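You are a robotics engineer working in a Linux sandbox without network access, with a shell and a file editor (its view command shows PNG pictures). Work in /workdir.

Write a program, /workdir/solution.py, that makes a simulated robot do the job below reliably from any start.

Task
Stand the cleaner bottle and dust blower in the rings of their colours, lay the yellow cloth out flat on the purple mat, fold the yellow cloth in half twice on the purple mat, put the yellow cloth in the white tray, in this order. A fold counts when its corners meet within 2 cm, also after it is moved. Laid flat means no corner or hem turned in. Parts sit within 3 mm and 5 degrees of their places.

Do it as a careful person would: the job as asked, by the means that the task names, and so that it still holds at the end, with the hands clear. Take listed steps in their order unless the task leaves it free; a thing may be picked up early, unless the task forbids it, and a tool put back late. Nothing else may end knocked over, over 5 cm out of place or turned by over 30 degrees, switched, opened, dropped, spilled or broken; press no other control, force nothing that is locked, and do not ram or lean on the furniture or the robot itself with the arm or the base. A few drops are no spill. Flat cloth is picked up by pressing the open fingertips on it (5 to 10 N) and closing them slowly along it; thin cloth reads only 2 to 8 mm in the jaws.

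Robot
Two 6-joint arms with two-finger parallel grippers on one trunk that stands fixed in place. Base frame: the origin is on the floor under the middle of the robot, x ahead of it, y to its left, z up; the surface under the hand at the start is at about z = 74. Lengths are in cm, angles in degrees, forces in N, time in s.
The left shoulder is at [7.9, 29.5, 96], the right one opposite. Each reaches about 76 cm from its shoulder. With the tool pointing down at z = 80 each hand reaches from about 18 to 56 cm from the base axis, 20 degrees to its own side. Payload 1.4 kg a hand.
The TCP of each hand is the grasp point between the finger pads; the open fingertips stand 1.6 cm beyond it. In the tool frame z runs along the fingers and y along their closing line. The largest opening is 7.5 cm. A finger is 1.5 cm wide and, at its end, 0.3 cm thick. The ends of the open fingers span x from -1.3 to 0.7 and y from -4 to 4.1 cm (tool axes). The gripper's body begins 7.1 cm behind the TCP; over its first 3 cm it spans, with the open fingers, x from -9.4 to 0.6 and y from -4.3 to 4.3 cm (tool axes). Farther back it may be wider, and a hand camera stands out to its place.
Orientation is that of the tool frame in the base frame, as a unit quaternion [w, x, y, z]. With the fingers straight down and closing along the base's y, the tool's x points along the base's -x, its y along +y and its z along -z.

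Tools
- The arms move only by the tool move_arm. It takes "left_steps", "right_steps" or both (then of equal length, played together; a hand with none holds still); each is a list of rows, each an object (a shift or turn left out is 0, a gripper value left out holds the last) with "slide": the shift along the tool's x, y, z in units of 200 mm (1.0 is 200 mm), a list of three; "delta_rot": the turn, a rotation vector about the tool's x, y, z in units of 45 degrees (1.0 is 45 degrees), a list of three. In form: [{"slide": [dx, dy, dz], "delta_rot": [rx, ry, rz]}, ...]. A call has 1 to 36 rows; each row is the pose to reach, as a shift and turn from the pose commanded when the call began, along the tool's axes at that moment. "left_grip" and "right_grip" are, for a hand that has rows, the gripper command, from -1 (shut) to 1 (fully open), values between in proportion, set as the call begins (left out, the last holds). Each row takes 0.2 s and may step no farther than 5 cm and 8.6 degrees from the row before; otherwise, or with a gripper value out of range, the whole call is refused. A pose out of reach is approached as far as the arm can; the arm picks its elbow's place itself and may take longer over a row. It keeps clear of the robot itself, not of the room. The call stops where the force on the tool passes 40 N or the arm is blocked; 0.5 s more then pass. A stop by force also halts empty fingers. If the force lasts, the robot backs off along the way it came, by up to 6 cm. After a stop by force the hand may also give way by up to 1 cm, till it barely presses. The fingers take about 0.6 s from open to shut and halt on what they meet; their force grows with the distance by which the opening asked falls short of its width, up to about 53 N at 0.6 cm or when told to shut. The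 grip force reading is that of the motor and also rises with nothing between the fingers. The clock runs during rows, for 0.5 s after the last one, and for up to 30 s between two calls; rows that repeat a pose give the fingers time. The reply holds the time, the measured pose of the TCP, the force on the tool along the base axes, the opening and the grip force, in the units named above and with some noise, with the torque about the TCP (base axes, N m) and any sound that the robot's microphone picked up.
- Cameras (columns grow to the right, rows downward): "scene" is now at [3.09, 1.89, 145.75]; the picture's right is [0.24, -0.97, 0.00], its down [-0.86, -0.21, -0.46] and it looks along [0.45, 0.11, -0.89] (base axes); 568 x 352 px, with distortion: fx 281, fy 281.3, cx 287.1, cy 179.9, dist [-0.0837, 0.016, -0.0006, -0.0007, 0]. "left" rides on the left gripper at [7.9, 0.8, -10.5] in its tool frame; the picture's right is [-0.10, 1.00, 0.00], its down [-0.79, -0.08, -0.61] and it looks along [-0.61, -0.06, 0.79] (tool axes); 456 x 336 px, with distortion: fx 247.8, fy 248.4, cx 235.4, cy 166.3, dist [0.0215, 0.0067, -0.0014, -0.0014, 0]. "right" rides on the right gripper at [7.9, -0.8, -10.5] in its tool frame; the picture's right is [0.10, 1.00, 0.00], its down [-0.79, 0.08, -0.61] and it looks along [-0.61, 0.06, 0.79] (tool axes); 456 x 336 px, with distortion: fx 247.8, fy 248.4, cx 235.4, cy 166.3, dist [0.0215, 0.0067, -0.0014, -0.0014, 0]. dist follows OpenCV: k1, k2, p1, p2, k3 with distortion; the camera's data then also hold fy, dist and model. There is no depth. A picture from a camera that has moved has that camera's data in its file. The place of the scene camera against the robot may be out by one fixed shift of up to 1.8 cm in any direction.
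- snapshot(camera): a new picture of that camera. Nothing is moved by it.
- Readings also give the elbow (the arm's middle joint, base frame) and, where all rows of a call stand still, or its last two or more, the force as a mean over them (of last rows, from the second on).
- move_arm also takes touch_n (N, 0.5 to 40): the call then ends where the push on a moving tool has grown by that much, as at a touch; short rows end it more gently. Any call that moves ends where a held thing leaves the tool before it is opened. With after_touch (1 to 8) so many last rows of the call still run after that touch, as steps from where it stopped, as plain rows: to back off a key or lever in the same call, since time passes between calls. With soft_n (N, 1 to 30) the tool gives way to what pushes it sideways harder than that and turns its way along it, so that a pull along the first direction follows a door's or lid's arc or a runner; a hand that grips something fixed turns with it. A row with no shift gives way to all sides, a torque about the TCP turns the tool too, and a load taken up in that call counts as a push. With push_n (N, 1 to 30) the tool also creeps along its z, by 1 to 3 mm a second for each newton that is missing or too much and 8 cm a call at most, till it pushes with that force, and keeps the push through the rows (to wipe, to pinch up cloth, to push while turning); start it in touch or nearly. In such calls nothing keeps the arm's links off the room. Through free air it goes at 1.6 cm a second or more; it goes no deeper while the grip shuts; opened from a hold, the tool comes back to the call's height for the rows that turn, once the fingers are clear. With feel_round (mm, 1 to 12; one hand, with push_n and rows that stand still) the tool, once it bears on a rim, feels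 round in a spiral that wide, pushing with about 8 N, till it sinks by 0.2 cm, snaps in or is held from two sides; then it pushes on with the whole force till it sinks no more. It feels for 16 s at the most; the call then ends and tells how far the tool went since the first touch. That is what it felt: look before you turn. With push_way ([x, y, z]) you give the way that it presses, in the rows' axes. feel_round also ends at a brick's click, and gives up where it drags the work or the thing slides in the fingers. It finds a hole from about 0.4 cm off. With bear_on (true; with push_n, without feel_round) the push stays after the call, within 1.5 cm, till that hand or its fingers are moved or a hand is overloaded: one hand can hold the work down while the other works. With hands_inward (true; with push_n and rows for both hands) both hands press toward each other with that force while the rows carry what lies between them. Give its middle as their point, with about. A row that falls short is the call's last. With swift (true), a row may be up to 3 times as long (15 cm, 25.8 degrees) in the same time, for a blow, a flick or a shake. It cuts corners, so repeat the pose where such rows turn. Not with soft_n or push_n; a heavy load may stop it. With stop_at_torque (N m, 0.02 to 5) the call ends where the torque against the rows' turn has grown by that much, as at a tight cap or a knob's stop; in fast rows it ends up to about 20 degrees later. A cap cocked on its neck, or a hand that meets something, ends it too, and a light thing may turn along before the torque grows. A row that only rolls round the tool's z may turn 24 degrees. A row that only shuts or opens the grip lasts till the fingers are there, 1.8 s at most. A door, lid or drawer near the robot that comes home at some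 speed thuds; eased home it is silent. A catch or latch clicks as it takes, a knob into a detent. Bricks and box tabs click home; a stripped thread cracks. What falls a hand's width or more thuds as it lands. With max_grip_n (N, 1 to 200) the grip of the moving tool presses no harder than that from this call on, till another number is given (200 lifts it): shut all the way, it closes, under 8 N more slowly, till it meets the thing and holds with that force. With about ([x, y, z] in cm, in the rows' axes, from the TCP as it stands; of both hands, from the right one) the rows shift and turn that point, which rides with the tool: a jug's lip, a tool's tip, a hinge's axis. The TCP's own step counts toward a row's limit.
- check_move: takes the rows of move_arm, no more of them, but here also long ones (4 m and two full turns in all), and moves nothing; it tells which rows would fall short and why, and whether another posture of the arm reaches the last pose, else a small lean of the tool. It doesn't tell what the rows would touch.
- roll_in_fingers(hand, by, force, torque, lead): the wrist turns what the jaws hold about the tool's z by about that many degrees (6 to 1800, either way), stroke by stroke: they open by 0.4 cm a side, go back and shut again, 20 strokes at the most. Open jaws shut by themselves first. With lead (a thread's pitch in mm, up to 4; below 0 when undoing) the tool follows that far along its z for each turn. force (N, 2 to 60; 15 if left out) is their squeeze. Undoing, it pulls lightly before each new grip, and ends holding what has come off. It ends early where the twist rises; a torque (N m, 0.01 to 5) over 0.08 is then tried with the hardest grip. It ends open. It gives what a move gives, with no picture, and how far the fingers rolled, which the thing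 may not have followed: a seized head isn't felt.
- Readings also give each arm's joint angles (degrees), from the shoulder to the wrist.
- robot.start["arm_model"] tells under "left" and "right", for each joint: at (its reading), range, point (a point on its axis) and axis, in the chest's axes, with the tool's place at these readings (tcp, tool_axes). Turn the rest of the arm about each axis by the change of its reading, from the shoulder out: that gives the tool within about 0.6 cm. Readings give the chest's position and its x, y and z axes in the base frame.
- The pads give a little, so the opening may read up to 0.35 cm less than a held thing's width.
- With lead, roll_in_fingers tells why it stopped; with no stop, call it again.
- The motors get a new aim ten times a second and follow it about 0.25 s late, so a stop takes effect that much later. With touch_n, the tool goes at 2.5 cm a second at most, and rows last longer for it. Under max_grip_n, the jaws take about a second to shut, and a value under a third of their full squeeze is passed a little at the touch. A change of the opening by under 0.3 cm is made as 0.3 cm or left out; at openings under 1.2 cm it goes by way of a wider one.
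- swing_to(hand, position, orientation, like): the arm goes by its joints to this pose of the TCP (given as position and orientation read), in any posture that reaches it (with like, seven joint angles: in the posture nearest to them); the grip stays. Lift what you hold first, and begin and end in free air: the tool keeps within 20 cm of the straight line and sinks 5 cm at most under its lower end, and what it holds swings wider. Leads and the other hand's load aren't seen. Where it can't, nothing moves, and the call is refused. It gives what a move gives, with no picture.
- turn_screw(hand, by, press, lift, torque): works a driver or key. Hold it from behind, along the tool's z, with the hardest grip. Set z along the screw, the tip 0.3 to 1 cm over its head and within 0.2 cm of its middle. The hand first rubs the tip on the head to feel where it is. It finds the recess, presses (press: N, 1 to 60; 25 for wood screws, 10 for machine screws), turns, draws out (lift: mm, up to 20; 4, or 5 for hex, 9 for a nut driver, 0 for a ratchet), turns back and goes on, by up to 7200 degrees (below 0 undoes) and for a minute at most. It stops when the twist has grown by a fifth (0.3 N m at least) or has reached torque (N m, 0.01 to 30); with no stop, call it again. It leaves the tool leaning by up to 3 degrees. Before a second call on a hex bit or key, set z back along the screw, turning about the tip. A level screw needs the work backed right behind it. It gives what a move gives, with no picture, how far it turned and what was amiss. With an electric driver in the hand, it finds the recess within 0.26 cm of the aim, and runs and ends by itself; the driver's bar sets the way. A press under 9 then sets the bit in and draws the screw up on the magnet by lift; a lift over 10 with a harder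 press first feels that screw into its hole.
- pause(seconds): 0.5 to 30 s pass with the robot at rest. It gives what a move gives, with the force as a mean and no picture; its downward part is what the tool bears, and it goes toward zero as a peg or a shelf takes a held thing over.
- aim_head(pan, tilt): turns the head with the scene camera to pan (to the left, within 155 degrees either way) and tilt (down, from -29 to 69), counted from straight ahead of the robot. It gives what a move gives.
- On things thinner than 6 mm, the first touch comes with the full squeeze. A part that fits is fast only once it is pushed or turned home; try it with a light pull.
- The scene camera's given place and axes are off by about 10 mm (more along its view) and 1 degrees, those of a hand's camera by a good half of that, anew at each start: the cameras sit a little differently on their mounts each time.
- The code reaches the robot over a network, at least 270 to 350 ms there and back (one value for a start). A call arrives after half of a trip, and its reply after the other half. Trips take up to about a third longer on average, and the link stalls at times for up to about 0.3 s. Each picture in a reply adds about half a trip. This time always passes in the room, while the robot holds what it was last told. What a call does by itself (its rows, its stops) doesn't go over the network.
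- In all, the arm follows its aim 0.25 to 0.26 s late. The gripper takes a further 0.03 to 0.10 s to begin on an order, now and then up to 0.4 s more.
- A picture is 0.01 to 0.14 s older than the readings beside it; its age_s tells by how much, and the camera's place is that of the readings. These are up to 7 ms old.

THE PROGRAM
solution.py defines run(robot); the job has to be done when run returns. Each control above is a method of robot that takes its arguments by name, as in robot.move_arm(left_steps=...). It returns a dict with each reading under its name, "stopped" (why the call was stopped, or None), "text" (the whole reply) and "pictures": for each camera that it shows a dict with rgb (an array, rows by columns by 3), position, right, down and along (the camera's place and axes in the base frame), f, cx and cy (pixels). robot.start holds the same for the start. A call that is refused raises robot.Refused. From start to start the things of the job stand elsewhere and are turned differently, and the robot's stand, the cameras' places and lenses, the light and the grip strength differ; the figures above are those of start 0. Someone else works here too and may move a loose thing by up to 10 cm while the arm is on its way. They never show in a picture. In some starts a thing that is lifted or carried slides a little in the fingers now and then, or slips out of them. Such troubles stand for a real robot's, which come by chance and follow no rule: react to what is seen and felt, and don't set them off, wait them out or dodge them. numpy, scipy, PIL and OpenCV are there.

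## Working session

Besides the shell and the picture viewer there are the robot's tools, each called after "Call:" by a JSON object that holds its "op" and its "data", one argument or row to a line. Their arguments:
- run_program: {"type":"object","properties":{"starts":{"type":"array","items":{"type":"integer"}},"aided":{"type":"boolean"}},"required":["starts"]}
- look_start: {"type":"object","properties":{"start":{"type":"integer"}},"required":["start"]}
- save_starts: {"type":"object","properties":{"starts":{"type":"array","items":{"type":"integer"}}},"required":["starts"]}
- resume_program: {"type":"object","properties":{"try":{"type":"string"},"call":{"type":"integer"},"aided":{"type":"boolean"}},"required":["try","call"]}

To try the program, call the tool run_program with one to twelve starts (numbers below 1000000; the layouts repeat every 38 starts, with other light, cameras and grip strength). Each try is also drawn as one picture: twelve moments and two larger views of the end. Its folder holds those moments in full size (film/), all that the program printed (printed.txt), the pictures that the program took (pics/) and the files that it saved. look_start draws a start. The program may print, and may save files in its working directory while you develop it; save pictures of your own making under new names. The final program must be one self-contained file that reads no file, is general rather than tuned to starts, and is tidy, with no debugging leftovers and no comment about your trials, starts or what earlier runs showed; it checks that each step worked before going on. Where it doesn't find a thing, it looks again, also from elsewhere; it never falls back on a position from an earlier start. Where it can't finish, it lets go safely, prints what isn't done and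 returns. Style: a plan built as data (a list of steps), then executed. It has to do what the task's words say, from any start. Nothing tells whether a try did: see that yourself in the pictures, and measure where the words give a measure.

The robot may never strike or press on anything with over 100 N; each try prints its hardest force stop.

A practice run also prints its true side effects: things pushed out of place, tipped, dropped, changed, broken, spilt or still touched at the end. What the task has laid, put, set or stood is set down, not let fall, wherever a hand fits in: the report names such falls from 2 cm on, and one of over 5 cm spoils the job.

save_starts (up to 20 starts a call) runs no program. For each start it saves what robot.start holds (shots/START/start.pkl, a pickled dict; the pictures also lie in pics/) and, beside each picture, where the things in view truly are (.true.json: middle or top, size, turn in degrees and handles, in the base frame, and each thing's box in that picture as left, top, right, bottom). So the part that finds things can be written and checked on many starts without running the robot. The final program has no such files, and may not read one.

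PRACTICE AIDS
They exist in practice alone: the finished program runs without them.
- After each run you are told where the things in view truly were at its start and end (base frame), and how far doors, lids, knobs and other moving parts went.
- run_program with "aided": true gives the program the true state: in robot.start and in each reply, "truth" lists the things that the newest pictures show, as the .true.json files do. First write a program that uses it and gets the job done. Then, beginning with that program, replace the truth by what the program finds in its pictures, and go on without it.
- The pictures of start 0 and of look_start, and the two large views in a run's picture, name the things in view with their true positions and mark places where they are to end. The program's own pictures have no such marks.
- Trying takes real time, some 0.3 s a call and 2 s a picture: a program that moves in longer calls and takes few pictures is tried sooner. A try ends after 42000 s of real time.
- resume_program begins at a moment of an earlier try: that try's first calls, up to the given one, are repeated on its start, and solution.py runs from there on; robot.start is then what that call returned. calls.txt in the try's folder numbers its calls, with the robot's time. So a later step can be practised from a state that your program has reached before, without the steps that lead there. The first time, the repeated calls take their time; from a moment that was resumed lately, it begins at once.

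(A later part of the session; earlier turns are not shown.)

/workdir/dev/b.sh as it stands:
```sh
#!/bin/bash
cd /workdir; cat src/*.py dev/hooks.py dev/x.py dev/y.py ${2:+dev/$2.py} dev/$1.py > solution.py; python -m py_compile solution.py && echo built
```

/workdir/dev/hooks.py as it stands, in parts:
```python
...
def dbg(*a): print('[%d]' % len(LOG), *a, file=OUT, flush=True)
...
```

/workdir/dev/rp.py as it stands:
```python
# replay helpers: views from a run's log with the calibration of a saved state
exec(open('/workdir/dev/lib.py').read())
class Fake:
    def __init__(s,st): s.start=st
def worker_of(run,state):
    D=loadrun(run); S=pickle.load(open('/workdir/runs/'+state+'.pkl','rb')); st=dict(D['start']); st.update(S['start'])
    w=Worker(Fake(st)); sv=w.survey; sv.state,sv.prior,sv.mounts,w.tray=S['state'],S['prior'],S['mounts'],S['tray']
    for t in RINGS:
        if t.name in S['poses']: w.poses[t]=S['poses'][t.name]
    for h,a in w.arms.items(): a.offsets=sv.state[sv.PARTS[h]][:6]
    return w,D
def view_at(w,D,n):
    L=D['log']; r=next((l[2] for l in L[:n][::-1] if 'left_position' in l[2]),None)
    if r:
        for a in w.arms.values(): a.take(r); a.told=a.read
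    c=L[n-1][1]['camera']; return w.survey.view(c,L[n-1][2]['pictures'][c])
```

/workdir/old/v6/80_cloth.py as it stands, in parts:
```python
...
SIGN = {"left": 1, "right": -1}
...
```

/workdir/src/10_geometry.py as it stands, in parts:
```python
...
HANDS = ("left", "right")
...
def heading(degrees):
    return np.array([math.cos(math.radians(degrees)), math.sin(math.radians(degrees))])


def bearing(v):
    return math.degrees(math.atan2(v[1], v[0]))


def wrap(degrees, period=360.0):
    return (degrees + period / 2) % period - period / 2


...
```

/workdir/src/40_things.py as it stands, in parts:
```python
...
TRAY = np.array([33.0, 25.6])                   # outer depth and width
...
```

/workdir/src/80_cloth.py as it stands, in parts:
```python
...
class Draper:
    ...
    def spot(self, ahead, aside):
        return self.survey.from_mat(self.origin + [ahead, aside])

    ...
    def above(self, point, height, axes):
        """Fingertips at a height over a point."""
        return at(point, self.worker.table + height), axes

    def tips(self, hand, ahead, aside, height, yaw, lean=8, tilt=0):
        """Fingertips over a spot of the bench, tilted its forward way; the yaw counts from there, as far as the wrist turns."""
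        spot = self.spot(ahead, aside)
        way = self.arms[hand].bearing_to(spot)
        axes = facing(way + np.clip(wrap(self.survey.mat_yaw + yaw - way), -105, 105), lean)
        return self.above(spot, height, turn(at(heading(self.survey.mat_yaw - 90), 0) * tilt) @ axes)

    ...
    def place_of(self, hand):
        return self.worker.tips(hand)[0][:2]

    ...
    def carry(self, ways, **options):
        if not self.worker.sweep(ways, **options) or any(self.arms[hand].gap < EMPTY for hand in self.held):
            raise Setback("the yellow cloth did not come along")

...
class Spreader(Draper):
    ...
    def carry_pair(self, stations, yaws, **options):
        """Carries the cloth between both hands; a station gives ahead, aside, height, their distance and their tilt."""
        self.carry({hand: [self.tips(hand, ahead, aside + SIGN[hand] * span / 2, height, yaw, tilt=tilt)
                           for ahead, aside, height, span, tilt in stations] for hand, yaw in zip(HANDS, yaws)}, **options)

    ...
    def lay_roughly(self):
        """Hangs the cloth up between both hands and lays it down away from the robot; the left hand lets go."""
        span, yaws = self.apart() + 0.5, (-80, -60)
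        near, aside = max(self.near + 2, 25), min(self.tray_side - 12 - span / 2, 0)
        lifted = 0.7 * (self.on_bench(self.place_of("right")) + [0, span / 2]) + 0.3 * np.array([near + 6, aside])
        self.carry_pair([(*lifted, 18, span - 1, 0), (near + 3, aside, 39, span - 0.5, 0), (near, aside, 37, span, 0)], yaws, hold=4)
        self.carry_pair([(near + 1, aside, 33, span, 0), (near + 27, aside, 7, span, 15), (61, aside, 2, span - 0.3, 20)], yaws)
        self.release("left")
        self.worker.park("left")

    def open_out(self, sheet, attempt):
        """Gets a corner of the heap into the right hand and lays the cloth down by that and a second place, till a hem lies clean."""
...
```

```bash
cd /workdir; python - <<'E'
s=open('src/80_cloth.py').read()
s=s.replace('''        self.carry_pair([(*lifted, 18, span - 1, 0), (near + 3, aside, 39, span - 0.5, 0), (near, aside, 37, span, 0)], yaws, hold=4)''','''        self.carry({hand: [self.above(self.spot(*(lifted + [0, sign * (span / 2 - 0.5)])), 14, self.worker.tips(hand)[1])]
                    for hand, sign in SIGN.items()})
        self.carry_pair([(near + 3, aside, 39, span - 0.5, 0), (near, aside, 37, span, 0)], yaws, hold=4)''')
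open('src/80_cloth.py','w').write(s)
E
python dev/mock.py S 2 5 27 | grep -v park; bash dev/b.sh e70
```

```text
start 2 mat [49.6  8.6] tray [-14.   38.3]
     lay_roughly<rough<open_out<<lambda><step {'room': '-4.2@5/14'}
   open_out ok 114s
   lay 0 -1 ok 70s
   lay 0 1 ok 70s
   lay -25 -1 ok 72s
   lay -25 1 ok 70s
start 5 mat [59.6  3.6] tray [-14.   38.3]
     lay_roughly<rough<open_out<<lambda><step {'room': '-3.3@5/14'}
   open_out ok 114s
   lay 0 -1 ok 70s
   lay 0 1 ok 71s
   lay -25 -1 ok 71s
   lay -25 1 ok 71s
start 27 mat [54.6 -6.4] tray [-14.   38.3]
     lay_roughly<rough<open_out<<lambda><step {'room': '-1.6@5/13'}
   open_out ok 114s
   lay 0 -1 ok 71s
   lay 0 1 ok 71s
   lay -25 -1 ok 71s
   lay -25 1 ok 71s
built
```

```bash
cd /workdir; python - <<'E'
s=open('src/80_cloth.py').read()
a=s.index("        lifted = 0.7 * (self.on_bench"); b=s.index("        self.carry_pair([(near + 3, aside, 39")
s=s[:a]+'''        places = {"right": self.place_of("right")}
        places["left"] = places["right"] + (span - 2) * heading(self.survey.mat_yaw + 115)
        self.carry({hand: [self.above(places[hand], 12, self.worker.tips(hand)[1])] for hand in HANDS})
'''+s[b:]
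open('src/80_cloth.py','w').write(s)
E
python dev/mock.py S 2 5 27 | grep -v park; bash dev/b.sh e70
```

```text
start 2 mat [49.6  8.6] tray [-14.   38.3]
     lay_roughly<rough<open_out<<lambda><step {'room': '-2.1@6/12'}
   open_out ok 115s
   lay 0 -1 ok 70s
   lay 0 1 ok 70s
   lay -25 -1 ok 72s
   lay -25 1 ok 70s
start 5 mat [59.6  3.6] tray [-14.   38.3]
     lay_roughly<rough<open_out<<lambda><step {'room': '-1.1@6/12'}
   open_out ok 114s
   lay 0 -1 ok 70s
   lay 0 1 ok 71s
   lay -25 -1 ok 71s
   lay -25 1 ok 71s
start 27 mat [54.6 -6.4] tray [-14.   38.3]
   open_out ok 115s
   lay 0 -1 ok 71s
   lay 0 1 ok 71s
   lay -25 -1 ok 71s
   lay -25 1 ok 71s
built
```

```bash
cd /workdir; python - <<'E'
s=open('src/80_cloth.py').read()
a=s.index('        places = {"right": self.place_of("right")}'); b=s.index("        self.carry_pair([(near + 3, aside, 39")
s=s[:a]+'''        pivot, shares = self.place_of("right"), np.array([0.33, 0.67, 1])
        ways = self.survey.mat_yaw + 110 + (1 - shares) * wrap(bearing(self.place_of("left") - pivot) - self.survey.mat_yaw - 110)
        self.carry({hand: [self.above(pivot + reach * heading(way), 12 * share, self.worker.tips(hand)[1]) for way, share in zip(ways, shares)]
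                    for hand, reach in zip(HANDS, (span - 1, 0))})
'''+s[b:]
open('src/80_cloth.py','w').write(s)
E
python dev/mock.py S 2 5 | grep -v park; bash dev/b.sh e70
```

```text
start 2 mat [49.6  8.6] tray [-14.   38.3]
   open_out ok 115s
   lay 0 -1 ok 70s
   lay 0 1 ok 70s
   lay -25 -1 ok 72s
   lay -25 1 ok 70s
start 5 mat [59.6  3.6] tray [-14.   38.3]
   open_out ok 115s
   lay 0 -1 ok 70s
   lay 0 1 ok 71s
   lay -25 -1 ok 71s
   lay -25 1 ok 71s
built
```

Call:
{"op": "run_program", "data": {
  "starts": [1,2,3,5,8,9,12,13,17,21,27,34],
  "aided": true
}}

```text
start 1: the program ran to its end; ended at 712 s after 312 calls; force stops 0; side effects: none; picture: runs/116_start1/film.png
truly, at the start (base frame, cm): blue screen cleaner bottle middle [46.8, 6.0, 81.2], turned 112.0 degrees; red dust blower middle [38.6, 17.0, 80.4], turned -73.0 degrees; yellow cloth middle [43.0, -30.8, 75.8], its own corners [[37.9, -27.2, 74.1], [36.4, -37.6, 74.4], [53.3, -30.5, 74.1], [43.7, -23.0, 74.1]], 26% lying open; purple mat top [49.6, -1.4, 74.0], turned -90.0 degrees; white tray top [31.8, 36.9, 74.4], turned -90.0 degrees; white tray middle [35.6, 36.9, 75.8], turned -90.0 degrees; red-taped hard disk middle [32.6, 64.8, 79.6], turned -90.0 degrees; disk holder middle [32.6, 64.8, 75.6], turned -90.0 degrees; hard disk middle [32.6, 78.2, 80.4], turned -90.0 degrees; blue hold-down bar middle [32.6, 84.8, 86.1], turned -90.0 degrees; disk dock middle [32.6, 84.8, 80.7], turned -90.0 degrees
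truly, at the end (base frame, cm): blue screen cleaner bottle middle [47.9, 42.0, 81.6], turned 144.0 degrees; red dust blower middle [48.2, 31.8, 80.8], turned -50.0 degrees; yellow cloth middle [45.4, 0.2, 74.2], its own corners [[30.4, -17.9, 74.1], [56.6, -16.8, 74.7], [56.1, 18.1, 74.1], [29.9, 17.7, 74.1]], 76% lying open; purple mat top [49.6, -1.4, 74.0], turned -90.0 degrees; white tray top [31.8, 36.9, 74.4], turned -90.0 degrees; white tray middle [35.6, 36.9, 75.8], turned -90.0 degrees; red-taped hard disk middle [32.6, 64.8, 79.6], turned -90.0 degrees; disk holder middle [32.6, 64.8, 75.6], turned -90.0 degrees
Stopped: the yellow cloth does not lie flat. Not done: lay the yellow cloth flat on the mat.

start 2: the program ran to its end; ended at 1082 s after 413 calls; force stops 0; side effects: none; picture: runs/116_start2/film.png
truly, at the start (base frame, cm): blue screen cleaner bottle middle [45.7, 18.4, 81.2], turned -124.0 degrees; red dust blower middle [41.2, 10.5, 80.4], turned -105.0 degrees; yellow cloth middle [36.3, -31.6, 75.8], its own corners [[31.9, -27.4, 74.1], [27.0, -36.3, 75.2], [46.6, -33.2, 74.1], [37.3, -23.3, 74.1]], 25% lying open; purple mat top [49.6, 8.6, 74.0], turned -90.0 degrees; white tray top [31.8, 46.9, 74.4], turned -90.0 degrees; white tray middle [35.6, 46.9, 75.8], turned -90.0 degrees; red-taped hard disk middle [32.6, 74.8, 79.6], turned -90.0 degrees; disk holder middle [32.6, 74.8, 75.6], turned -90.0 degrees
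truly, at the end (base frame, cm): blue screen cleaner bottle middle [48.1, 52.0, 81.6], turned -21.0 degrees; red dust blower middle [48.0, 42.0, 80.8], turned -61.0 degrees; yellow cloth middle [39.8, -0.2, 74.4], its own corners [[25.6, 19.4, 74.4], [56.5, 12.6, 75.8], [51.9, -20.9, 75.1], [21.5, -10.9, 74.8]], 90% lying open; purple mat top [49.6, 8.6, 74.0], turned -90.0 degrees; white tray top [31.8, 46.9, 74.4], turned -90.0 degrees; white tray middle [35.6, 46.9, 75.8], turned -90.0 degrees
Stopped: the yellow cloth does not lie flat. Not done: lay the yellow cloth flat on the mat.

start 3: the program ran to its end; ended at 670 s after 292 calls; force stops 0; side effects: none; picture: runs/116_start3/film.png
truly, at the start (base frame, cm): blue screen cleaner bottle middle [47.9, 4.4, 81.2], turned 11.0 degrees; red dust blower middle [39.9, 13.2, 80.4], turned -119.0 degrees; yellow cloth middle [41.8, -27.1, 75.7], its own corners [[37.3, -22.7, 74.1], [34.2, -32.4, 74.1], [46.9, -29.4, 74.5], [43.5, -18.8, 74.1]], 26% lying open; purple mat top [49.6, 3.6, 74.0], turned -90.0 degrees; white tray top [31.8, 41.9, 74.4], turned -90.0 degrees; white tray middle [35.6, 41.9, 75.8], turned -90.0 degrees
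truly, at the end (base frame, cm): blue screen cleaner bottle middle [47.8, 46.8, 81.6], turned 50.0 degrees; red dust blower middle [48.1, 36.8, 80.8], turned -69.0 degrees; yellow cloth middle [44.0, 0.9, 74.2], its own corners [[60.4, -18.0, 74.1], [25.9, -14.7, 74.9], [27.5, 19.9, 74.1], [61.9, 16.6, 75.4]], 98% lying open; purple mat top [49.6, 3.6, 74.0], turned -90.0 degrees; white tray top [31.8, 41.9, 74.4], turned -90.0 degrees; white tray middle [35.6, 41.9, 75.8], turned -90.0 degrees; red-taped hard disk middle [32.6, 69.8, 79.6], turned -90.0 degrees; disk holder middle [32.6, 69.8, 75.6], turned -90.0 degrees

start 5: the program ran to its end; ended at 446 s after 199 calls; force stops 0; side effects: none; picture: runs/116_start5/film.png
truly, at the start (base frame, cm): blue screen cleaner bottle middle [48.3, 19.9, 81.2], turned -175.0 degrees; red dust blower middle [52.3, 8.8, 80.4], turned -170.0 degrees; yellow cloth middle [49.4, -29.5, 75.9], its own corners [[48.5, -23.5, 74.1], [39.0, -29.7, 74.3], [54.5, -33.4, 74.1], [53.4, -23.1, 75.4]], 24% lying open; purple mat top [59.6, 3.6, 74.0], turned -90.0 degrees; white tray top [41.8, 41.9, 74.4], turned -90.0 degrees; white tray middle [45.6, 41.9, 75.8], turned -90.0 degrees; red-taped hard disk middle [42.6, 69.8, 79.6], turned -90.0 degrees; disk holder middle [42.6, 69.8, 75.6], turned -90.0 degrees; hard disk middle [42.6, 83.2, 80.4], turned -90.0 degrees
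truly, at the end (base frame, cm): blue screen cleaner bottle middle [58.1, 46.8, 81.6], turned -135.0 degrees; red dust blower middle [57.9, 37.0, 80.8], turned -138.0 degrees; yellow cloth middle [44.2, 0.6, 74.1], its own corners [[61.5, 18.4, 74.1], [62.1, -17.1, 74.1], [26.6, -17.5, 74.2], [26.3, 17.9, 75.2]], 100% lying open; purple mat top [59.6, 3.6, 74.0], turned -90.0 degrees; white tray top [41.8, 41.9, 74.4], turned -90.0 degrees; white tray middle [45.6, 41.9, 75.8], turned -90.0 degrees; red-taped hard disk middle [42.6, 69.8, 79.6], turned -90.0 degrees; disk holder middle [42.6, 69.8, 75.6], turned -90.0 degrees

start 8: the program ran to its end; ended at 647 s after 307 calls; force stops 0; side effects: none; picture: runs/116_start8/film.png
truly, at the start (base frame, cm): blue screen cleaner bottle middle [37.3, 6.0, 81.2], turned -162.0 degrees; red dust blower middle [41.3, 19.5, 80.4], turned -7.0 degrees; yellow cloth middle [39.0, -26.7, 75.8], its own corners [[33.2, -24.3, 74.1], [33.0, -34.9, 74.1], [47.1, -24.6, 74.1], [37.1, -18.3, 74.4]], 30% lying open; purple mat top [54.6, 8.6, 74.0], turned -90.0 degrees; white tray top [36.8, 46.9, 74.4], turned -90.0 degrees; white tray middle [40.6, 46.9, 75.8], turned -90.0 degrees
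truly, at the end (base frame, cm): blue screen cleaner bottle middle [52.9, 51.8, 81.6], turned -101.0 degrees; red dust blower middle [52.8, 41.9, 80.8], turned 23.0 degrees; yellow cloth middle [40.5, 2.0, 74.3], its own corners [[28.4, 19.2, 74.5], [23.1, -13.5, 74.1], [58.4, -15.0, 74.1], [54.1, 18.2, 74.1]], 85% lying open; purple mat top [54.6, 8.6, 74.0], turned -90.0 degrees; white tray top [36.8, 46.9, 74.4], turned -90.0 degrees; white tray middle [40.6, 46.9, 75.8], turned -90.0 degrees; red-taped hard disk middle [37.6, 74.8, 79.6], turned -90.0 degrees
Stopped: the yellow cloth does not lie flat. Not done: lay the yellow cloth flat on the mat.

start 9: the program ran to its end; ended at 371 s after 176 calls; force stops 0; side effects: none; picture: runs/116_start9/film.png
truly, at the start (base frame, cm): blue screen cleaner bottle middle [41.1, 13.7, 81.2], turned -42.0 degrees; red dust blower middle [38.4, 1.0, 80.4], turned -60.0 degrees; yellow cloth middle [43.7, -37.0, 76.0], its own corners [[39.2, -33.6, 74.1], [36.5, -43.1, 74.1], [51.5, -36.6, 74.1], [42.5, -29.6, 76.3]], 24% lying open; purple mat top [49.6, 3.6, 74.0], turned -90.0 degrees; white tray top [31.8, 41.9, 74.4], turned -90.0 degrees; white tray middle [35.6, 41.9, 75.8], turned -90.0 degrees; red-taped hard disk middle [32.6, 69.8, 79.6], turned -90.0 degrees; disk holder middle [32.6, 69.8, 75.6], turned -90.0 degrees; hard disk middle [32.6, 83.2, 80.4], turned -90.0 degrees
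truly, at the end (base frame, cm): blue screen cleaner bottle middle [48.0, 46.9, 81.6], turned 3.0 degrees; red dust blower middle [48.0, 37.1, 80.8], turned -9.0 degrees; yellow cloth middle [43.3, 0.2, 74.1], its own corners [[61.3, -17.1, 74.2], [60.6, 17.5, 74.1], [25.1, 17.3, 74.1], [25.8, -18.0, 74.3]], 98% lying open; purple mat top [49.6, 3.6, 74.0], turned -90.0 degrees; white tray top [31.8, 41.9, 74.4], turned -90.0 degrees; white tray middle [35.6, 41.9, 75.8], turned -90.0 degrees; red-taped hard disk middle [32.6, 69.8, 79.6], turned -90.0 degrees; disk holder middle [32.6, 69.8, 75.6], turned -90.0 degrees

start 12: the program ran to its end; ended at 447 s after 205 calls; force stops 0; side effects: none; picture: runs/116_start12/film.png
truly, at the start (base frame, cm): blue screen cleaner bottle middle [56.1, 5.6, 81.2], turned -9.0 degrees; red dust blower middle [31.3, 10.8, 80.4], turned -28.0 degrees; yellow cloth middle [50.2, -32.2, 75.8], its own corners [[45.2, -29.0, 74.1], [43.9, -39.7, 74.2], [57.2, -31.7, 74.1], [50.3, -22.8, 74.2]], 27% lying open; purple mat top [54.6, 3.6, 74.0], turned -90.0 degrees; white tray top [36.8, 41.9, 74.4], turned -90.0 degrees; white tray middle [40.6, 41.9, 75.8], turned -90.0 degrees
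truly, at the end (base frame, cm): blue screen cleaner bottle middle [53.1, 46.9, 81.6], turned 39.0 degrees; red dust blower middle [53.2, 37.0, 80.8], turned 35.0 degrees; yellow cloth middle [45.3, 0.1, 74.1], its own corners [[63.1, -17.1, 74.9], [28.2, -18.4, 74.3], [27.4, 16.7, 75.3], [62.4, 17.8, 74.5]], 99% lying open; purple mat top [54.6, 3.6, 74.0], turned -90.0 degrees; white tray top [36.8, 41.9, 74.4], turned -90.0 degrees; white tray middle [40.6, 41.9, 75.8], turned -90.0 degrees; red-taped hard disk middle [37.6, 69.8, 79.6], turned -90.0 degrees; disk holder middle [37.6, 69.8, 75.6], turned -90.0 degrees

start 13: the program ran to its end; ended at 492 s after 230 calls; force stops 0; side effects: none; picture: runs/116_start13/film.png
truly, at the start (base frame, cm): blue screen cleaner bottle middle [42.1, 4.7, 81.2], turned -74.0 degrees; red dust blower middle [52.4, 14.5, 80.4], turned 80.0 degrees; yellow cloth middle [39.1, -29.8, 75.9], its own corners [[33.8, -26.7, 74.1], [32.7, -36.9, 74.1], [44.0, -30.2, 74.1], [38.2, -20.1, 74.1]], 26% lying open; purple mat top [54.6, 8.6, 74.0], turned -90.0 degrees; white tray top [36.8, 46.9, 74.4], turned -90.0 degrees; white tray middle [40.6, 46.9, 75.8], turned -90.0 degrees
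truly, at the end (base frame, cm): blue screen cleaner bottle middle [53.0, 52.1, 81.6], turned -14.0 degrees; red dust blower middle [53.2, 41.9, 80.8], turned 113.0 degrees; yellow cloth middle [44.1, 3.5, 74.1], its own corners [[60.4, -15.6, 74.1], [26.0, -12.7, 75.7], [27.6, 22.5, 74.2], [62.2, 19.5, 75.8]], 100% lying open; purple mat top [54.6, 8.6, 74.0], turned -90.0 degrees; white tray top [36.8, 46.9, 74.4], turned -90.0 degrees; white tray middle [40.6, 46.9, 75.8], turned -90.0 degrees

start 17: the program ran to its end; ended at 379 s after 181 calls; force stops 0; side effects: none; picture: runs/116_start17/film.png
truly, at the start (base frame, cm): blue screen cleaner bottle middle [48.7, -5.1, 81.2], turned -162.0 degrees; red dust blower middle [48.8, 9.2, 80.4], turned 52.0 degrees; yellow cloth middle [52.7, -32.6, 75.7], its own corners [[50.0, -27.2, 74.1], [43.7, -36.0, 74.3], [59.5, -34.9, 74.1], [55.4, -25.3, 74.1]], 26% lying open; purple mat top [54.6, 3.6, 74.0], turned -90.0 degrees; white tray top [36.8, 41.9, 74.4], turned -90.0 degrees; white tray middle [40.6, 41.9, 75.8], turned -90.0 degrees; red-taped hard disk middle [37.6, 69.8, 79.6], turned -90.0 degrees; disk holder middle [37.6, 69.8, 75.6], turned -90.0 degrees; hard disk middle [37.6, 83.2, 80.4], turned -90.0 degrees
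truly, at the end (base frame, cm): blue screen cleaner bottle middle [52.9, 47.0, 81.6], turned -98.0 degrees; red dust blower middle [53.0, 37.0, 80.8], turned 87.0 degrees; yellow cloth middle [44.1, -0.6, 74.1], its own corners [[59.7, -18.9, 75.4], [62.6, 15.8, 74.1], [27.3, 18.0, 74.1], [25.8, -17.5, 74.1]], 99% lying open; purple mat top [54.6, 3.6, 74.0], turned -90.0 degrees; white tray top [36.8, 41.9, 74.4], turned -90.0 degrees; white tray middle [40.6, 41.9, 75.8], turned -90.0 degrees; red-taped hard disk middle [37.6, 69.8, 79.6], turned -90.0 degrees; disk holder middle [37.6, 69.8, 75.6], turned -90.0 degrees

start 21: the program ran to its end; ended at 796 s after 367 calls; force stops 0; side effects: none; picture: runs/116_start21/film.png
truly, at the start (base frame, cm): blue screen cleaner bottle middle [41.0, 13.5, 81.2], turned -9.0 degrees; red dust blower middle [52.7, 16.5, 80.4], turned 133.0 degrees; yellow cloth middle [47.1, -31.4, 75.6], its own corners [[43.0, -27.0, 74.1], [39.8, -37.8, 74.1], [54.7, -30.5, 74.1], [50.8, -23.4, 74.2]], 24% lying open; purple mat top [59.6, 3.6, 74.0], turned -90.0 degrees; white tray top [41.8, 41.9, 74.4], turned -90.0 degrees; white tray middle [45.6, 41.9, 75.8], turned -90.0 degrees
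truly, at the end (base frame, cm): blue screen cleaner bottle middle [57.9, 47.0, 81.6], turned 32.0 degrees; red dust blower middle [57.9, 37.0, 80.8], turned 157.0 degrees; yellow cloth middle [47.1, 4.7, 74.4], its own corners [[32.1, 24.0, 74.1], [66.6, 17.7, 75.0], [60.7, -16.3, 74.2], [29.3, -8.3, 75.5]], 90% lying open; purple mat top [59.6, 3.6, 74.0], turned -90.0 degrees; white tray top [41.8, 41.9, 74.4], turned -90.0 degrees; white tray middle [45.6, 41.9, 75.8], turned -90.0 degrees; red-taped hard disk middle [42.6, 69.8, 79.6], turned -90.0 degrees; disk holder middle [42.6, 69.8, 75.6], turned -90.0 degrees
Stopped: the yellow cloth does not lie flat. Not done: lay the yellow cloth flat on the mat.

start 27: the program ran to its end; ended at 398 s after 187 calls; force stops 0; side effects: none; picture: runs/116_start27/film.png
truly, at the start (base frame, cm): blue screen cleaner bottle middle [44.3, -2.3, 81.2], turned 140.0 degrees; red dust blower middle [59.8, -0.9, 80.4], turned 164.0 degrees; yellow cloth middle [48.4, -41.1, 75.7], its own corners [[43.8, -37.1, 74.1], [41.4, -48.6, 74.2], [58.0, -40.8, 74.1], [48.2, -34.5, 74.1]], 27% lying open; purple mat top [54.6, -6.4, 74.0], turned -90.0 degrees; white tray top [36.8, 31.9, 74.4], turned -90.0 degrees; red-taped hard disk middle [37.6, 59.8, 79.6], turned -90.0 degrees; white tray middle [40.6, 31.9, 75.8], turned -90.0 degrees; disk holder middle [37.6, 59.8, 75.6], turned -90.0 degrees; hard disk middle [37.6, 73.2, 80.4], turned -90.0 degrees; blue hold-down bar middle [37.6, 79.8, 86.1], turned -90.0 degrees; disk dock middle [37.6, 79.8, 80.7], turned -90.0 degrees
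truly, at the end (base frame, cm): blue screen cleaner bottle middle [53.0, 36.9, 81.6], turned -169.0 degrees; red dust blower middle [53.0, 26.8, 80.8], turned -169.0 degrees; yellow cloth middle [46.6, -4.9, 74.1], its own corners [[64.5, -22.6, 74.2], [29.0, -22.9, 74.1], [28.6, 12.7, 74.1], [63.4, 11.8, 75.4]], 98% lying open; purple mat top [54.6, -6.4, 74.0], turned -90.0 degrees; white tray top [36.8, 31.9, 74.4], turned -90.0 degrees; red-taped hard disk middle [37.6, 59.8, 79.6], turned -90.0 degrees; white tray middle [40.6, 31.9, 75.8], turned -90.0 degrees; disk holder middle [37.6, 59.8, 75.6], turned -90.0 degrees

start 34: the program ran to its end; ended at 885 s after 358 calls; force stops 0; side effects: none; picture: runs/116_start34/film.png
truly, at the start (base frame, cm): blue screen cleaner bottle middle [40.5, 5.3, 81.2], turned 10.0 degrees; red dust blower middle [51.0, -4.6, 80.4], turned -152.0 degrees; yellow cloth middle [43.6, -36.0, 75.8], its own corners [[37.7, -33.3, 74.1], [38.3, -43.9, 74.2], [51.7, -34.0, 74.1], [43.3, -26.7, 74.1]], 27% lying open; purple mat top [54.6, -1.4, 74.0], turned -90.0 degrees; white tray top [36.8, 36.9, 74.4], turned -90.0 degrees; white tray middle [40.6, 36.9, 75.8], turned -90.0 degrees; red-taped hard disk middle [37.6, 64.8, 79.6], turned -90.0 degrees; disk holder middle [37.6, 64.8, 75.6], turned -90.0 degrees; hard disk middle [37.6, 78.2, 80.4], turned -90.0 degrees; blue hold-down bar middle [37.6, 84.8, 86.1], turned -90.0 degrees
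truly, at the end (base frame, cm): blue screen cleaner bottle middle [53.1, 42.0, 81.6], turned 59.0 degrees; red dust blower middle [52.8, 32.0, 80.8], turned -82.0 degrees; yellow cloth middle [54.4, 5.1, 74.4], its own corners [[41.6, 24.0, 74.3], [65.4, 20.7, 75.3], [66.0, -13.6, 74.8], [40.6, -7.7, 76.4]], 75% lying open; purple mat top [54.6, -1.4, 74.0], turned -90.0 degrees; white tray top [36.8, 36.9, 74.4], turned -90.0 degrees; white tray middle [40.6, 36.9, 75.8], turned -90.0 degrees; red-taped hard disk middle [37.6, 64.8, 79.6], turned -90.0 degrees; disk holder middle [37.6, 64.8, 75.6], turned -90.0 degrees
Stopped: the yellow cloth does not lie flat. Not done: lay the yellow cloth flat on the mat.
```

```bash
cd /workdir; cat > dev/s.sh <<'E'
#!/bin/bash
# one-line story of each run of a batch
for r in $(ls -d /workdir/runs/$1_*); do echo "$(basename $r): $(grep -E '^\[[0-9]+\] (-- (trail|lay|fetch|open|stretch|smooth|put_down|fold|draw)|== (FLAT|FOLD|TRAY|END)|TROUBLE|CRASH| *!! SETBACK|  <(rough|stretched|smoothed))' $r/dbg.txt | sed -E 's/^\[([0-9]+)\] +<(rough|stretched|smoothed)> t=[0-9]+ open ([0-9.]+) top ([0-9.]+).*/=\3@\1/; s/^\[[0-9]+\] +//; s/-- //; s/ \(\)//; s/ t=[0-9]+.*//; s/lay_roughly/R/; s/open_out.*/OPEN/; s/trail/T/; s/ done//; s/stretch \[([0-9]), ([0-9])\]/s\1\2/; s/lay \((-?)1.00, ([0-9.]+)\)/Z\1[\2]/; s/!! SETBACK (the yellow cloth )?/!!/' | tr '\n' ' ' | cut -c1-${2:-600})"; done
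E
bash dev/s.sh 116
```

```text
116_start1: OPEN T T R =0.60@138 R =0.61@153 T R =0.67@172 Z-[5.50] s30 =0.95@213 s30 =0.96@233 Z[5.50] s21 =0.73@268 s23 =0.73@292 s30 =0.76@312 == END 
116_start12: OPEN T T R =0.71@149 R =0.81@164 Z-[5.50] s30 =0.99@205 == FLAT == END 
116_start13: OPEN T T R =0.68@190 Z-[5.50] s30 =1.00@230 == FLAT == END 
116_start17: OPEN T T R =0.72@141 Z-[5.50] s30 =0.99@181 == FLAT == END 
116_start2: OPEN T T R =0.32@148 T R =0.32@167 T R =0.35@186 T R =0.32@205 OPEN T !!did not come along carry<T<g<g put_down OPEN T T T T R !!did not come along carry<R<g<g put_down OPEN T T T R =0.70@353 Z-[5.50] s30 =0.89@393 s01 =0.90@413 == END 
116_start21: OPEN T T T R =0.61@215 R =0.76@230 Z-[5.50] s30 =0.77@271 s23 =0.85@293 s21 =0.93@313 Z[5.50] s21 =0.87@347 s23 =0.90@367 == END 
116_start27: OPEN T T R =0.72@147 Z-[5.50] s30 =0.98@187 == FLAT == END 
116_start3: OPEN T T T T !!no corner of the yellow cloth is to be found T_by_corner<OPEN put_down OPEN T T R =0.39@218 R =0.74@233 Z-[5.50] s30 =0.95@272 s21 =0.98@292 == FLAT == END 
116_start34: OPEN T T T R =0.33@155 T R =0.31@173 T R =0.33@191 T R =0.79@209 Z-[5.50] s30 =0.73@248 s21 =0.93@268 s23 =0.98@289 Z-[5.50] s30 =0.82@323 Z[5.50] s21 =0.75@358 == END 
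116_start5: OPEN T T R =0.50@141 R =0.77@156 Z-[5.50] s30 =1.00@199 == FLAT == END 
116_start8: OPEN T !!the fingers came up empty pinch<g<take_tip<T_by_corner put_down OPEN T T R =0.68@191 Z-[5.50] s30 =0.98@231 s30 =0.99@251 Z-[5.50] s30 =0.81@286 s01 =0.85@307 == END 
116_start9: OPEN T T R =0.66@135 Z-[5.50] s30 =0.98@176 == FLAT == END 
```

```bash
cd /workdir; python dev/tv.py x.85 c7 mark w25 116_start1 116_start8 116_start34 rough zed stretched; grep -h "flat?" runs/116_start{1,8,34}/dbg.txt | cut -c1-220
```

```text
[95]    flat? False share 0.25 ang [142. 157. 136. 117.] tipsides [22.6 12.  19.  10.7] sides [30.8 17.9 18.3 14.3] ragged 2.7 blunt [2.1 6.4 0.2 1.7] dents [0. 0. 0. 0.] mid [ 45.6 -31.5] yaw 12
[177]    flat? False share 0.72 ang [105.  79. 107. 110.] tipsides [31.6 36.3 19.4 34.5] sides [32.2 36.3 19.3 35.5] ragged 0.8 blunt [1.  0.5 0.1 0.6] dents [0.3 0.7 0.  0. ] mid [50.9  1.1] yaw -11
[213]    flat? False share 0.96 ang [ 91.  89. 101. 106.] tipsides [35.6 34.8 34.9 33.7] sides [34.  35.4 33.7 35.5] ragged 1.8 blunt [0.1 0.2 0.5 0.6] dents [0.  0.3 0.  1.7] mid [45.3  0.9] yaw 5
[233]    flat? False share 0.97 ang [ 97.  85. 101. 103.] tipsides [35.8 34.8 35.2 34.1] sides [34.3 35.6 33.3 35.5] ragged 2.4 blunt [0.1 0.2 0.5 0.3] dents [0.  0.5 0.  2.1] mid [45.1  1. ] yaw 5
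[268]    flat? False share 0.74 ang [102. 112. 112. 105.] tipsides [26.  35.  24.1 34.9] sides [26.6 35.9 25.  35.8] ragged 0.7 blunt [0.4 0.8 0.9 0.4] dents [0. 0. 0. 0.] mid [51.7 -0.9] yaw 2
[292]    flat? False share 0.75 ang [102. 108. 109. 106.] tipsides [25.8 34.8 25.4 35. ] sides [25.7 36.  26.9 35.4] ragged 0.6 blunt [0.3 0.5 1.  0.6] dents [0.  0.3 0.  0. ] mid [52.4 -0.4] yaw -1
[312]    flat? False share 0.76 ang [ 99. 107. 110. 102.] tipsides [26.1 34.8 25.6 35.3] sides [26.4 35.9 26.7 35.8] ragged 0.6 blunt [0.3 0.7 0.9 0.3] dents [0. 0. 0. 0.] mid [43.  -0.1] yaw 0
[114]    flat? False share 0.30 ang [136. 156. 119. 118.] tipsides [18.6 14.5 24.1 11.3] sides [20.  17.5 25.8 14.7] ragged 2.9 blunt [1.2 2.  1.9 1.9] dents [0. 0. 0. 0.] mid [ 41.5 -31.2] yaw -10
[149]    flat? False share 0.23 ang [162. 148. 132. 127.] tipsides [ 7.3 21.7 10.2 25. ] sides [10.3 21.5 13.4 32.1] ragged 3.8 blunt [4.3 0.2 1.4 2.4] dents [0.  0.4 0.  0. ] mid [ 46.  -25.7] yaw 16
[196]    flat? False share 0.71 ang [101.  75.  84. 102.] tipsides [30.7 37.1 18.8 35. ] sides [31.8 37.1 19.  35.6] ragged 0.7 blunt [0.7 0.5 0.5 0.7] dents [0.4 0.9 0.3 0. ] mid [50.9  5. ] yaw -11
[231]    flat? False share 0.99 ang [100. 110. 139.  94.] tipsides [35.2 33.9 32.7 35.1] sides [35.4 35.3 34.4 35.7] ragged 1.1 blunt [0.4 0.8 1.6 0.2] dents [0.  0.  0.  0.1] mid [44.4 -0.6] yaw -1
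[251]    flat? False share 1.00 ang [100. 111. 131.  96.] tipsides [35.1 32.3 35.6 35.1] sides [35.  34.8 35.9 35.8] ragged 1.0 blunt [0.2 0.7 1.5 0.4] dents [0.  0.  0.  0.2] mid [42.9 -0.8] yaw 2
[286]    flat? False share 0.82 ang [107. 110. 131. 100.] tipsides [29.1 32.8 28.2 34.9] sides [29.4 35.3 28.6 35.9] ragged 1.0 blunt [0.7 0.8 1.5 0.4] dents [0. 0. 0. 0.] mid [41.2 -1.1] yaw -5
[307]    flat? False share 0.85 ang [104. 105. 143. 100.] tipsides [35.2 32.9 26.8 32.9] sides [35.8 35.9 26.5 33.7] ragged 1.2 blunt [0.7 1.1 1.6 0.2] dents [0.  0.  0.  0.9] mid [42.7 -1.8] yaw -3
[97]    flat? False share 0.27 ang [140. 155. 125. 108.] tipsides [19.8  9.3 24.6 10.4] sides [20.1 12.9 26.8 13. ] ragged 4.2 blunt [1.5 1.4 2.2 1.2] dents [0. 0. 0. 0.] mid [ 45.4 -37.6] yaw -11
[214]    flat? False share 0.82 ang [141.  57. 111.  95.] tipsides [31.6 35.4 25.4 34.9] sides [32.3 34.5 26.2 35.7] ragged 1.9 blunt [2.4 0.4 0.2 0.8] dents [0.8 1.7 0.2 0. ] mid [48.7  1. ] yaw -5
[248]    flat? False share 0.72 ang [133.  96. 104.  97.] tipsides [22.6 35.1 26.8 35.9] sides [24.5 35.4 25.9 36.1] ragged 1.4 blunt [1.5 0.3 0.4 0.3] dents [0.  0.  0.1 0.7] mid [38.7 -2.7] yaw -10
[268]    flat? False share 0.93 ang [131. 100. 104.  97.] tipsides [32.6 34.8 32.3 32.9] sides [34.2 35.6 32.3 35.3] ragged 2.1 blunt [2.9 0.4 0.2 0.1] dents [0.  0.4 0.2 0. ] mid [45.9  0.4] yaw -9
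[289]    flat? False share 0.98 ang [133. 103. 104. 103.] tipsides [32.2 35.1 35.1 33.8] sides [34.1 35.7 35.7 35.3] ragged 1.6 blunt [2.4 0.3 0.3 0.5] dents [0.  0.1 0.  0. ] mid [45.7  1.3] yaw -9
[323]    flat? False share 0.81 ang [136. 101. 106.  93.] tipsides [24.  35.2 34.4 34.4] sides [22.4 35.9 33.8 37.4] ragged 1.5 blunt [0.3 0.4 0.7 0.7] dents [0.  0.  0.  1.5] mid [39.6 -5.2] yaw -15
[358]    flat? False share 0.75 ang [141.  98. 105. 114.] tipsides [25.5 34.7 23.6 34. ] sides [28.1 36.  24.6 35.3] ragged 1.6 blunt [2.3 0.9 0.1 1.4] dents [0.  0.3 0.  0. ] mid [52.   5.6] yaw -1
```

View /workdir/view/a.png

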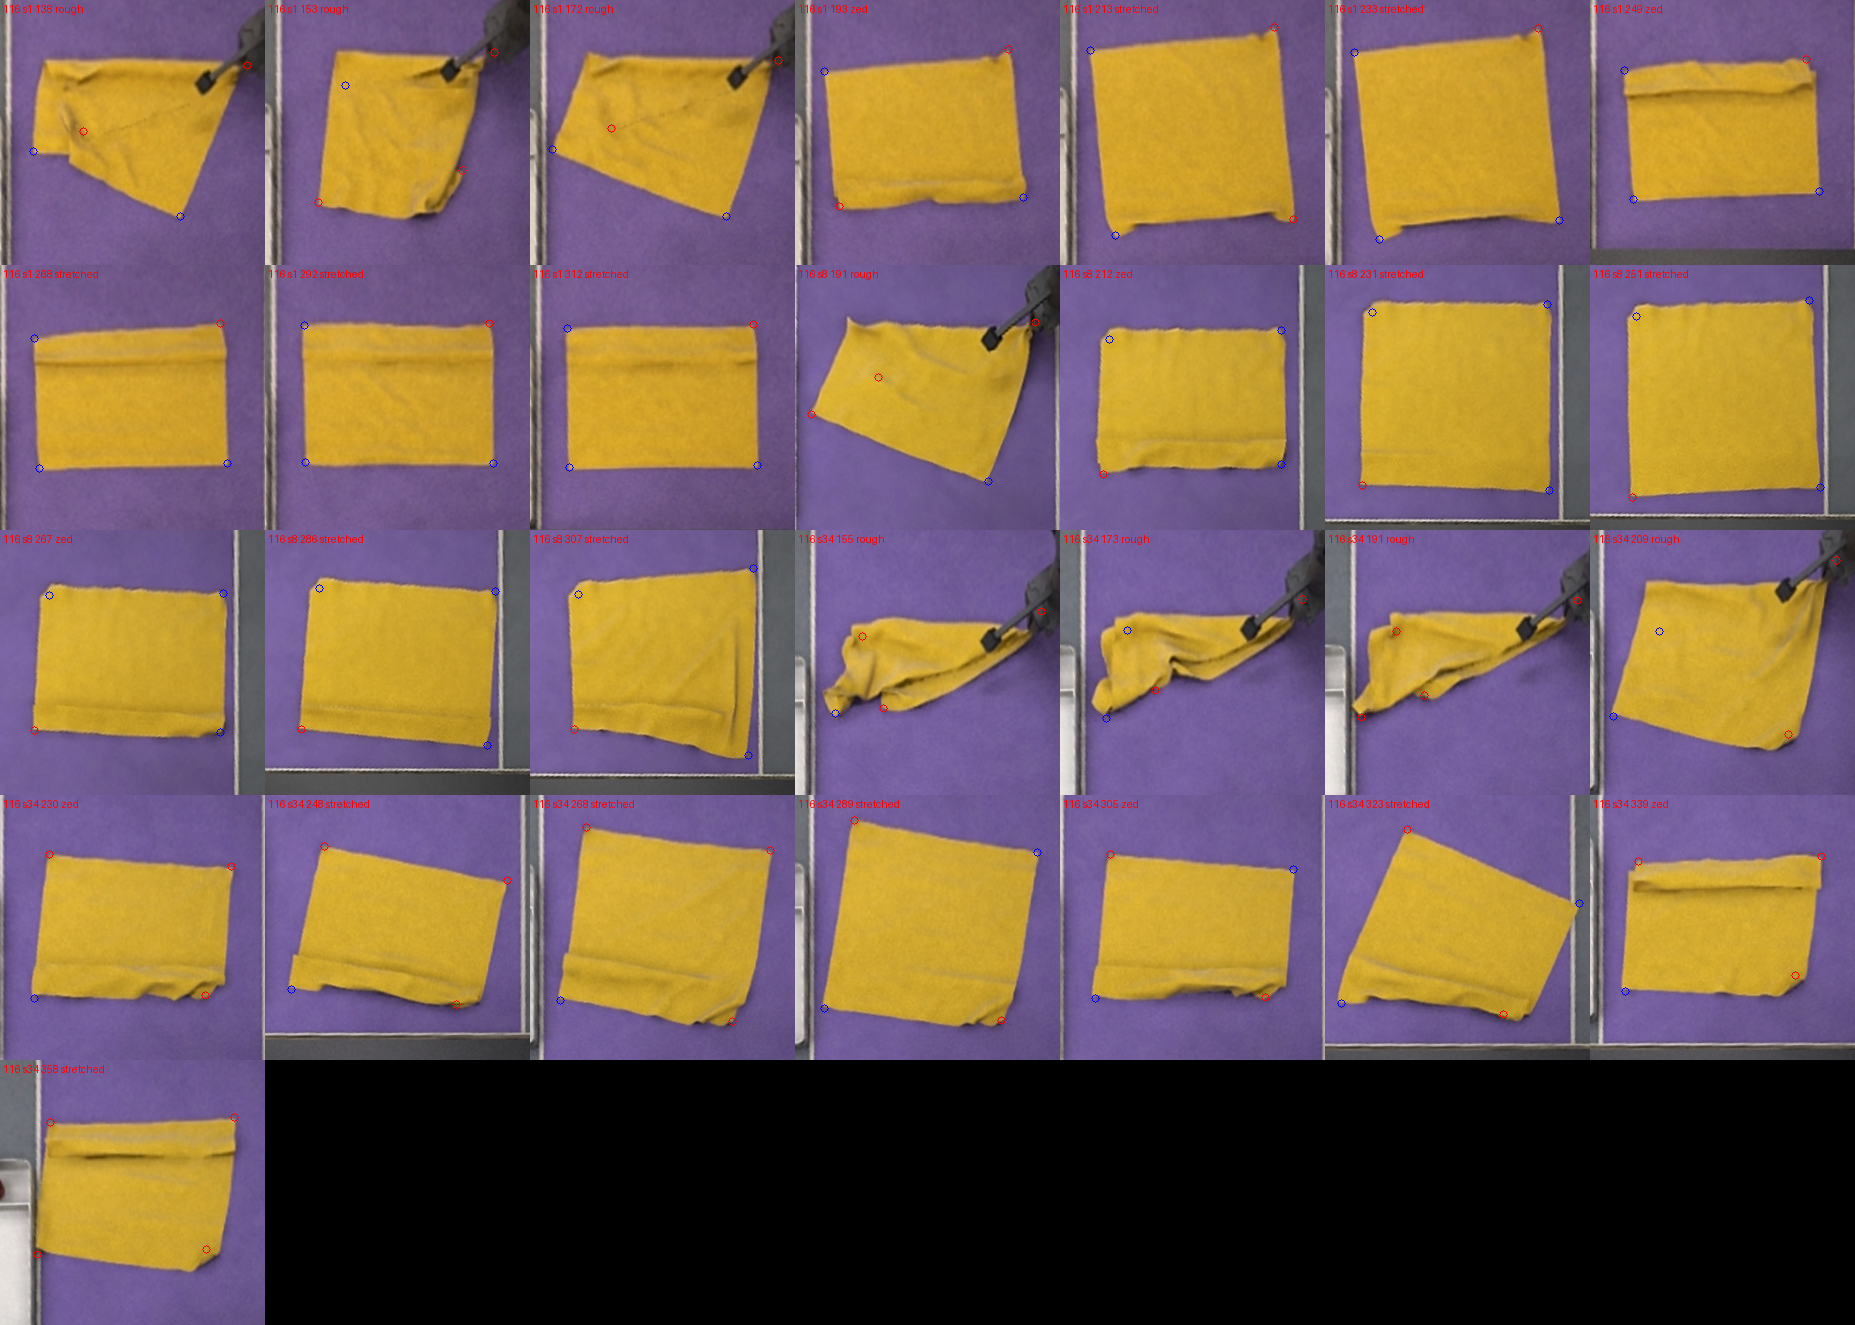

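```bash
cd /workdir; python dev/tv.py x.75 c8 mark w27 116_start2 116_start21 116_start3 rough zed stretched trail
```

```text
(no output)
```

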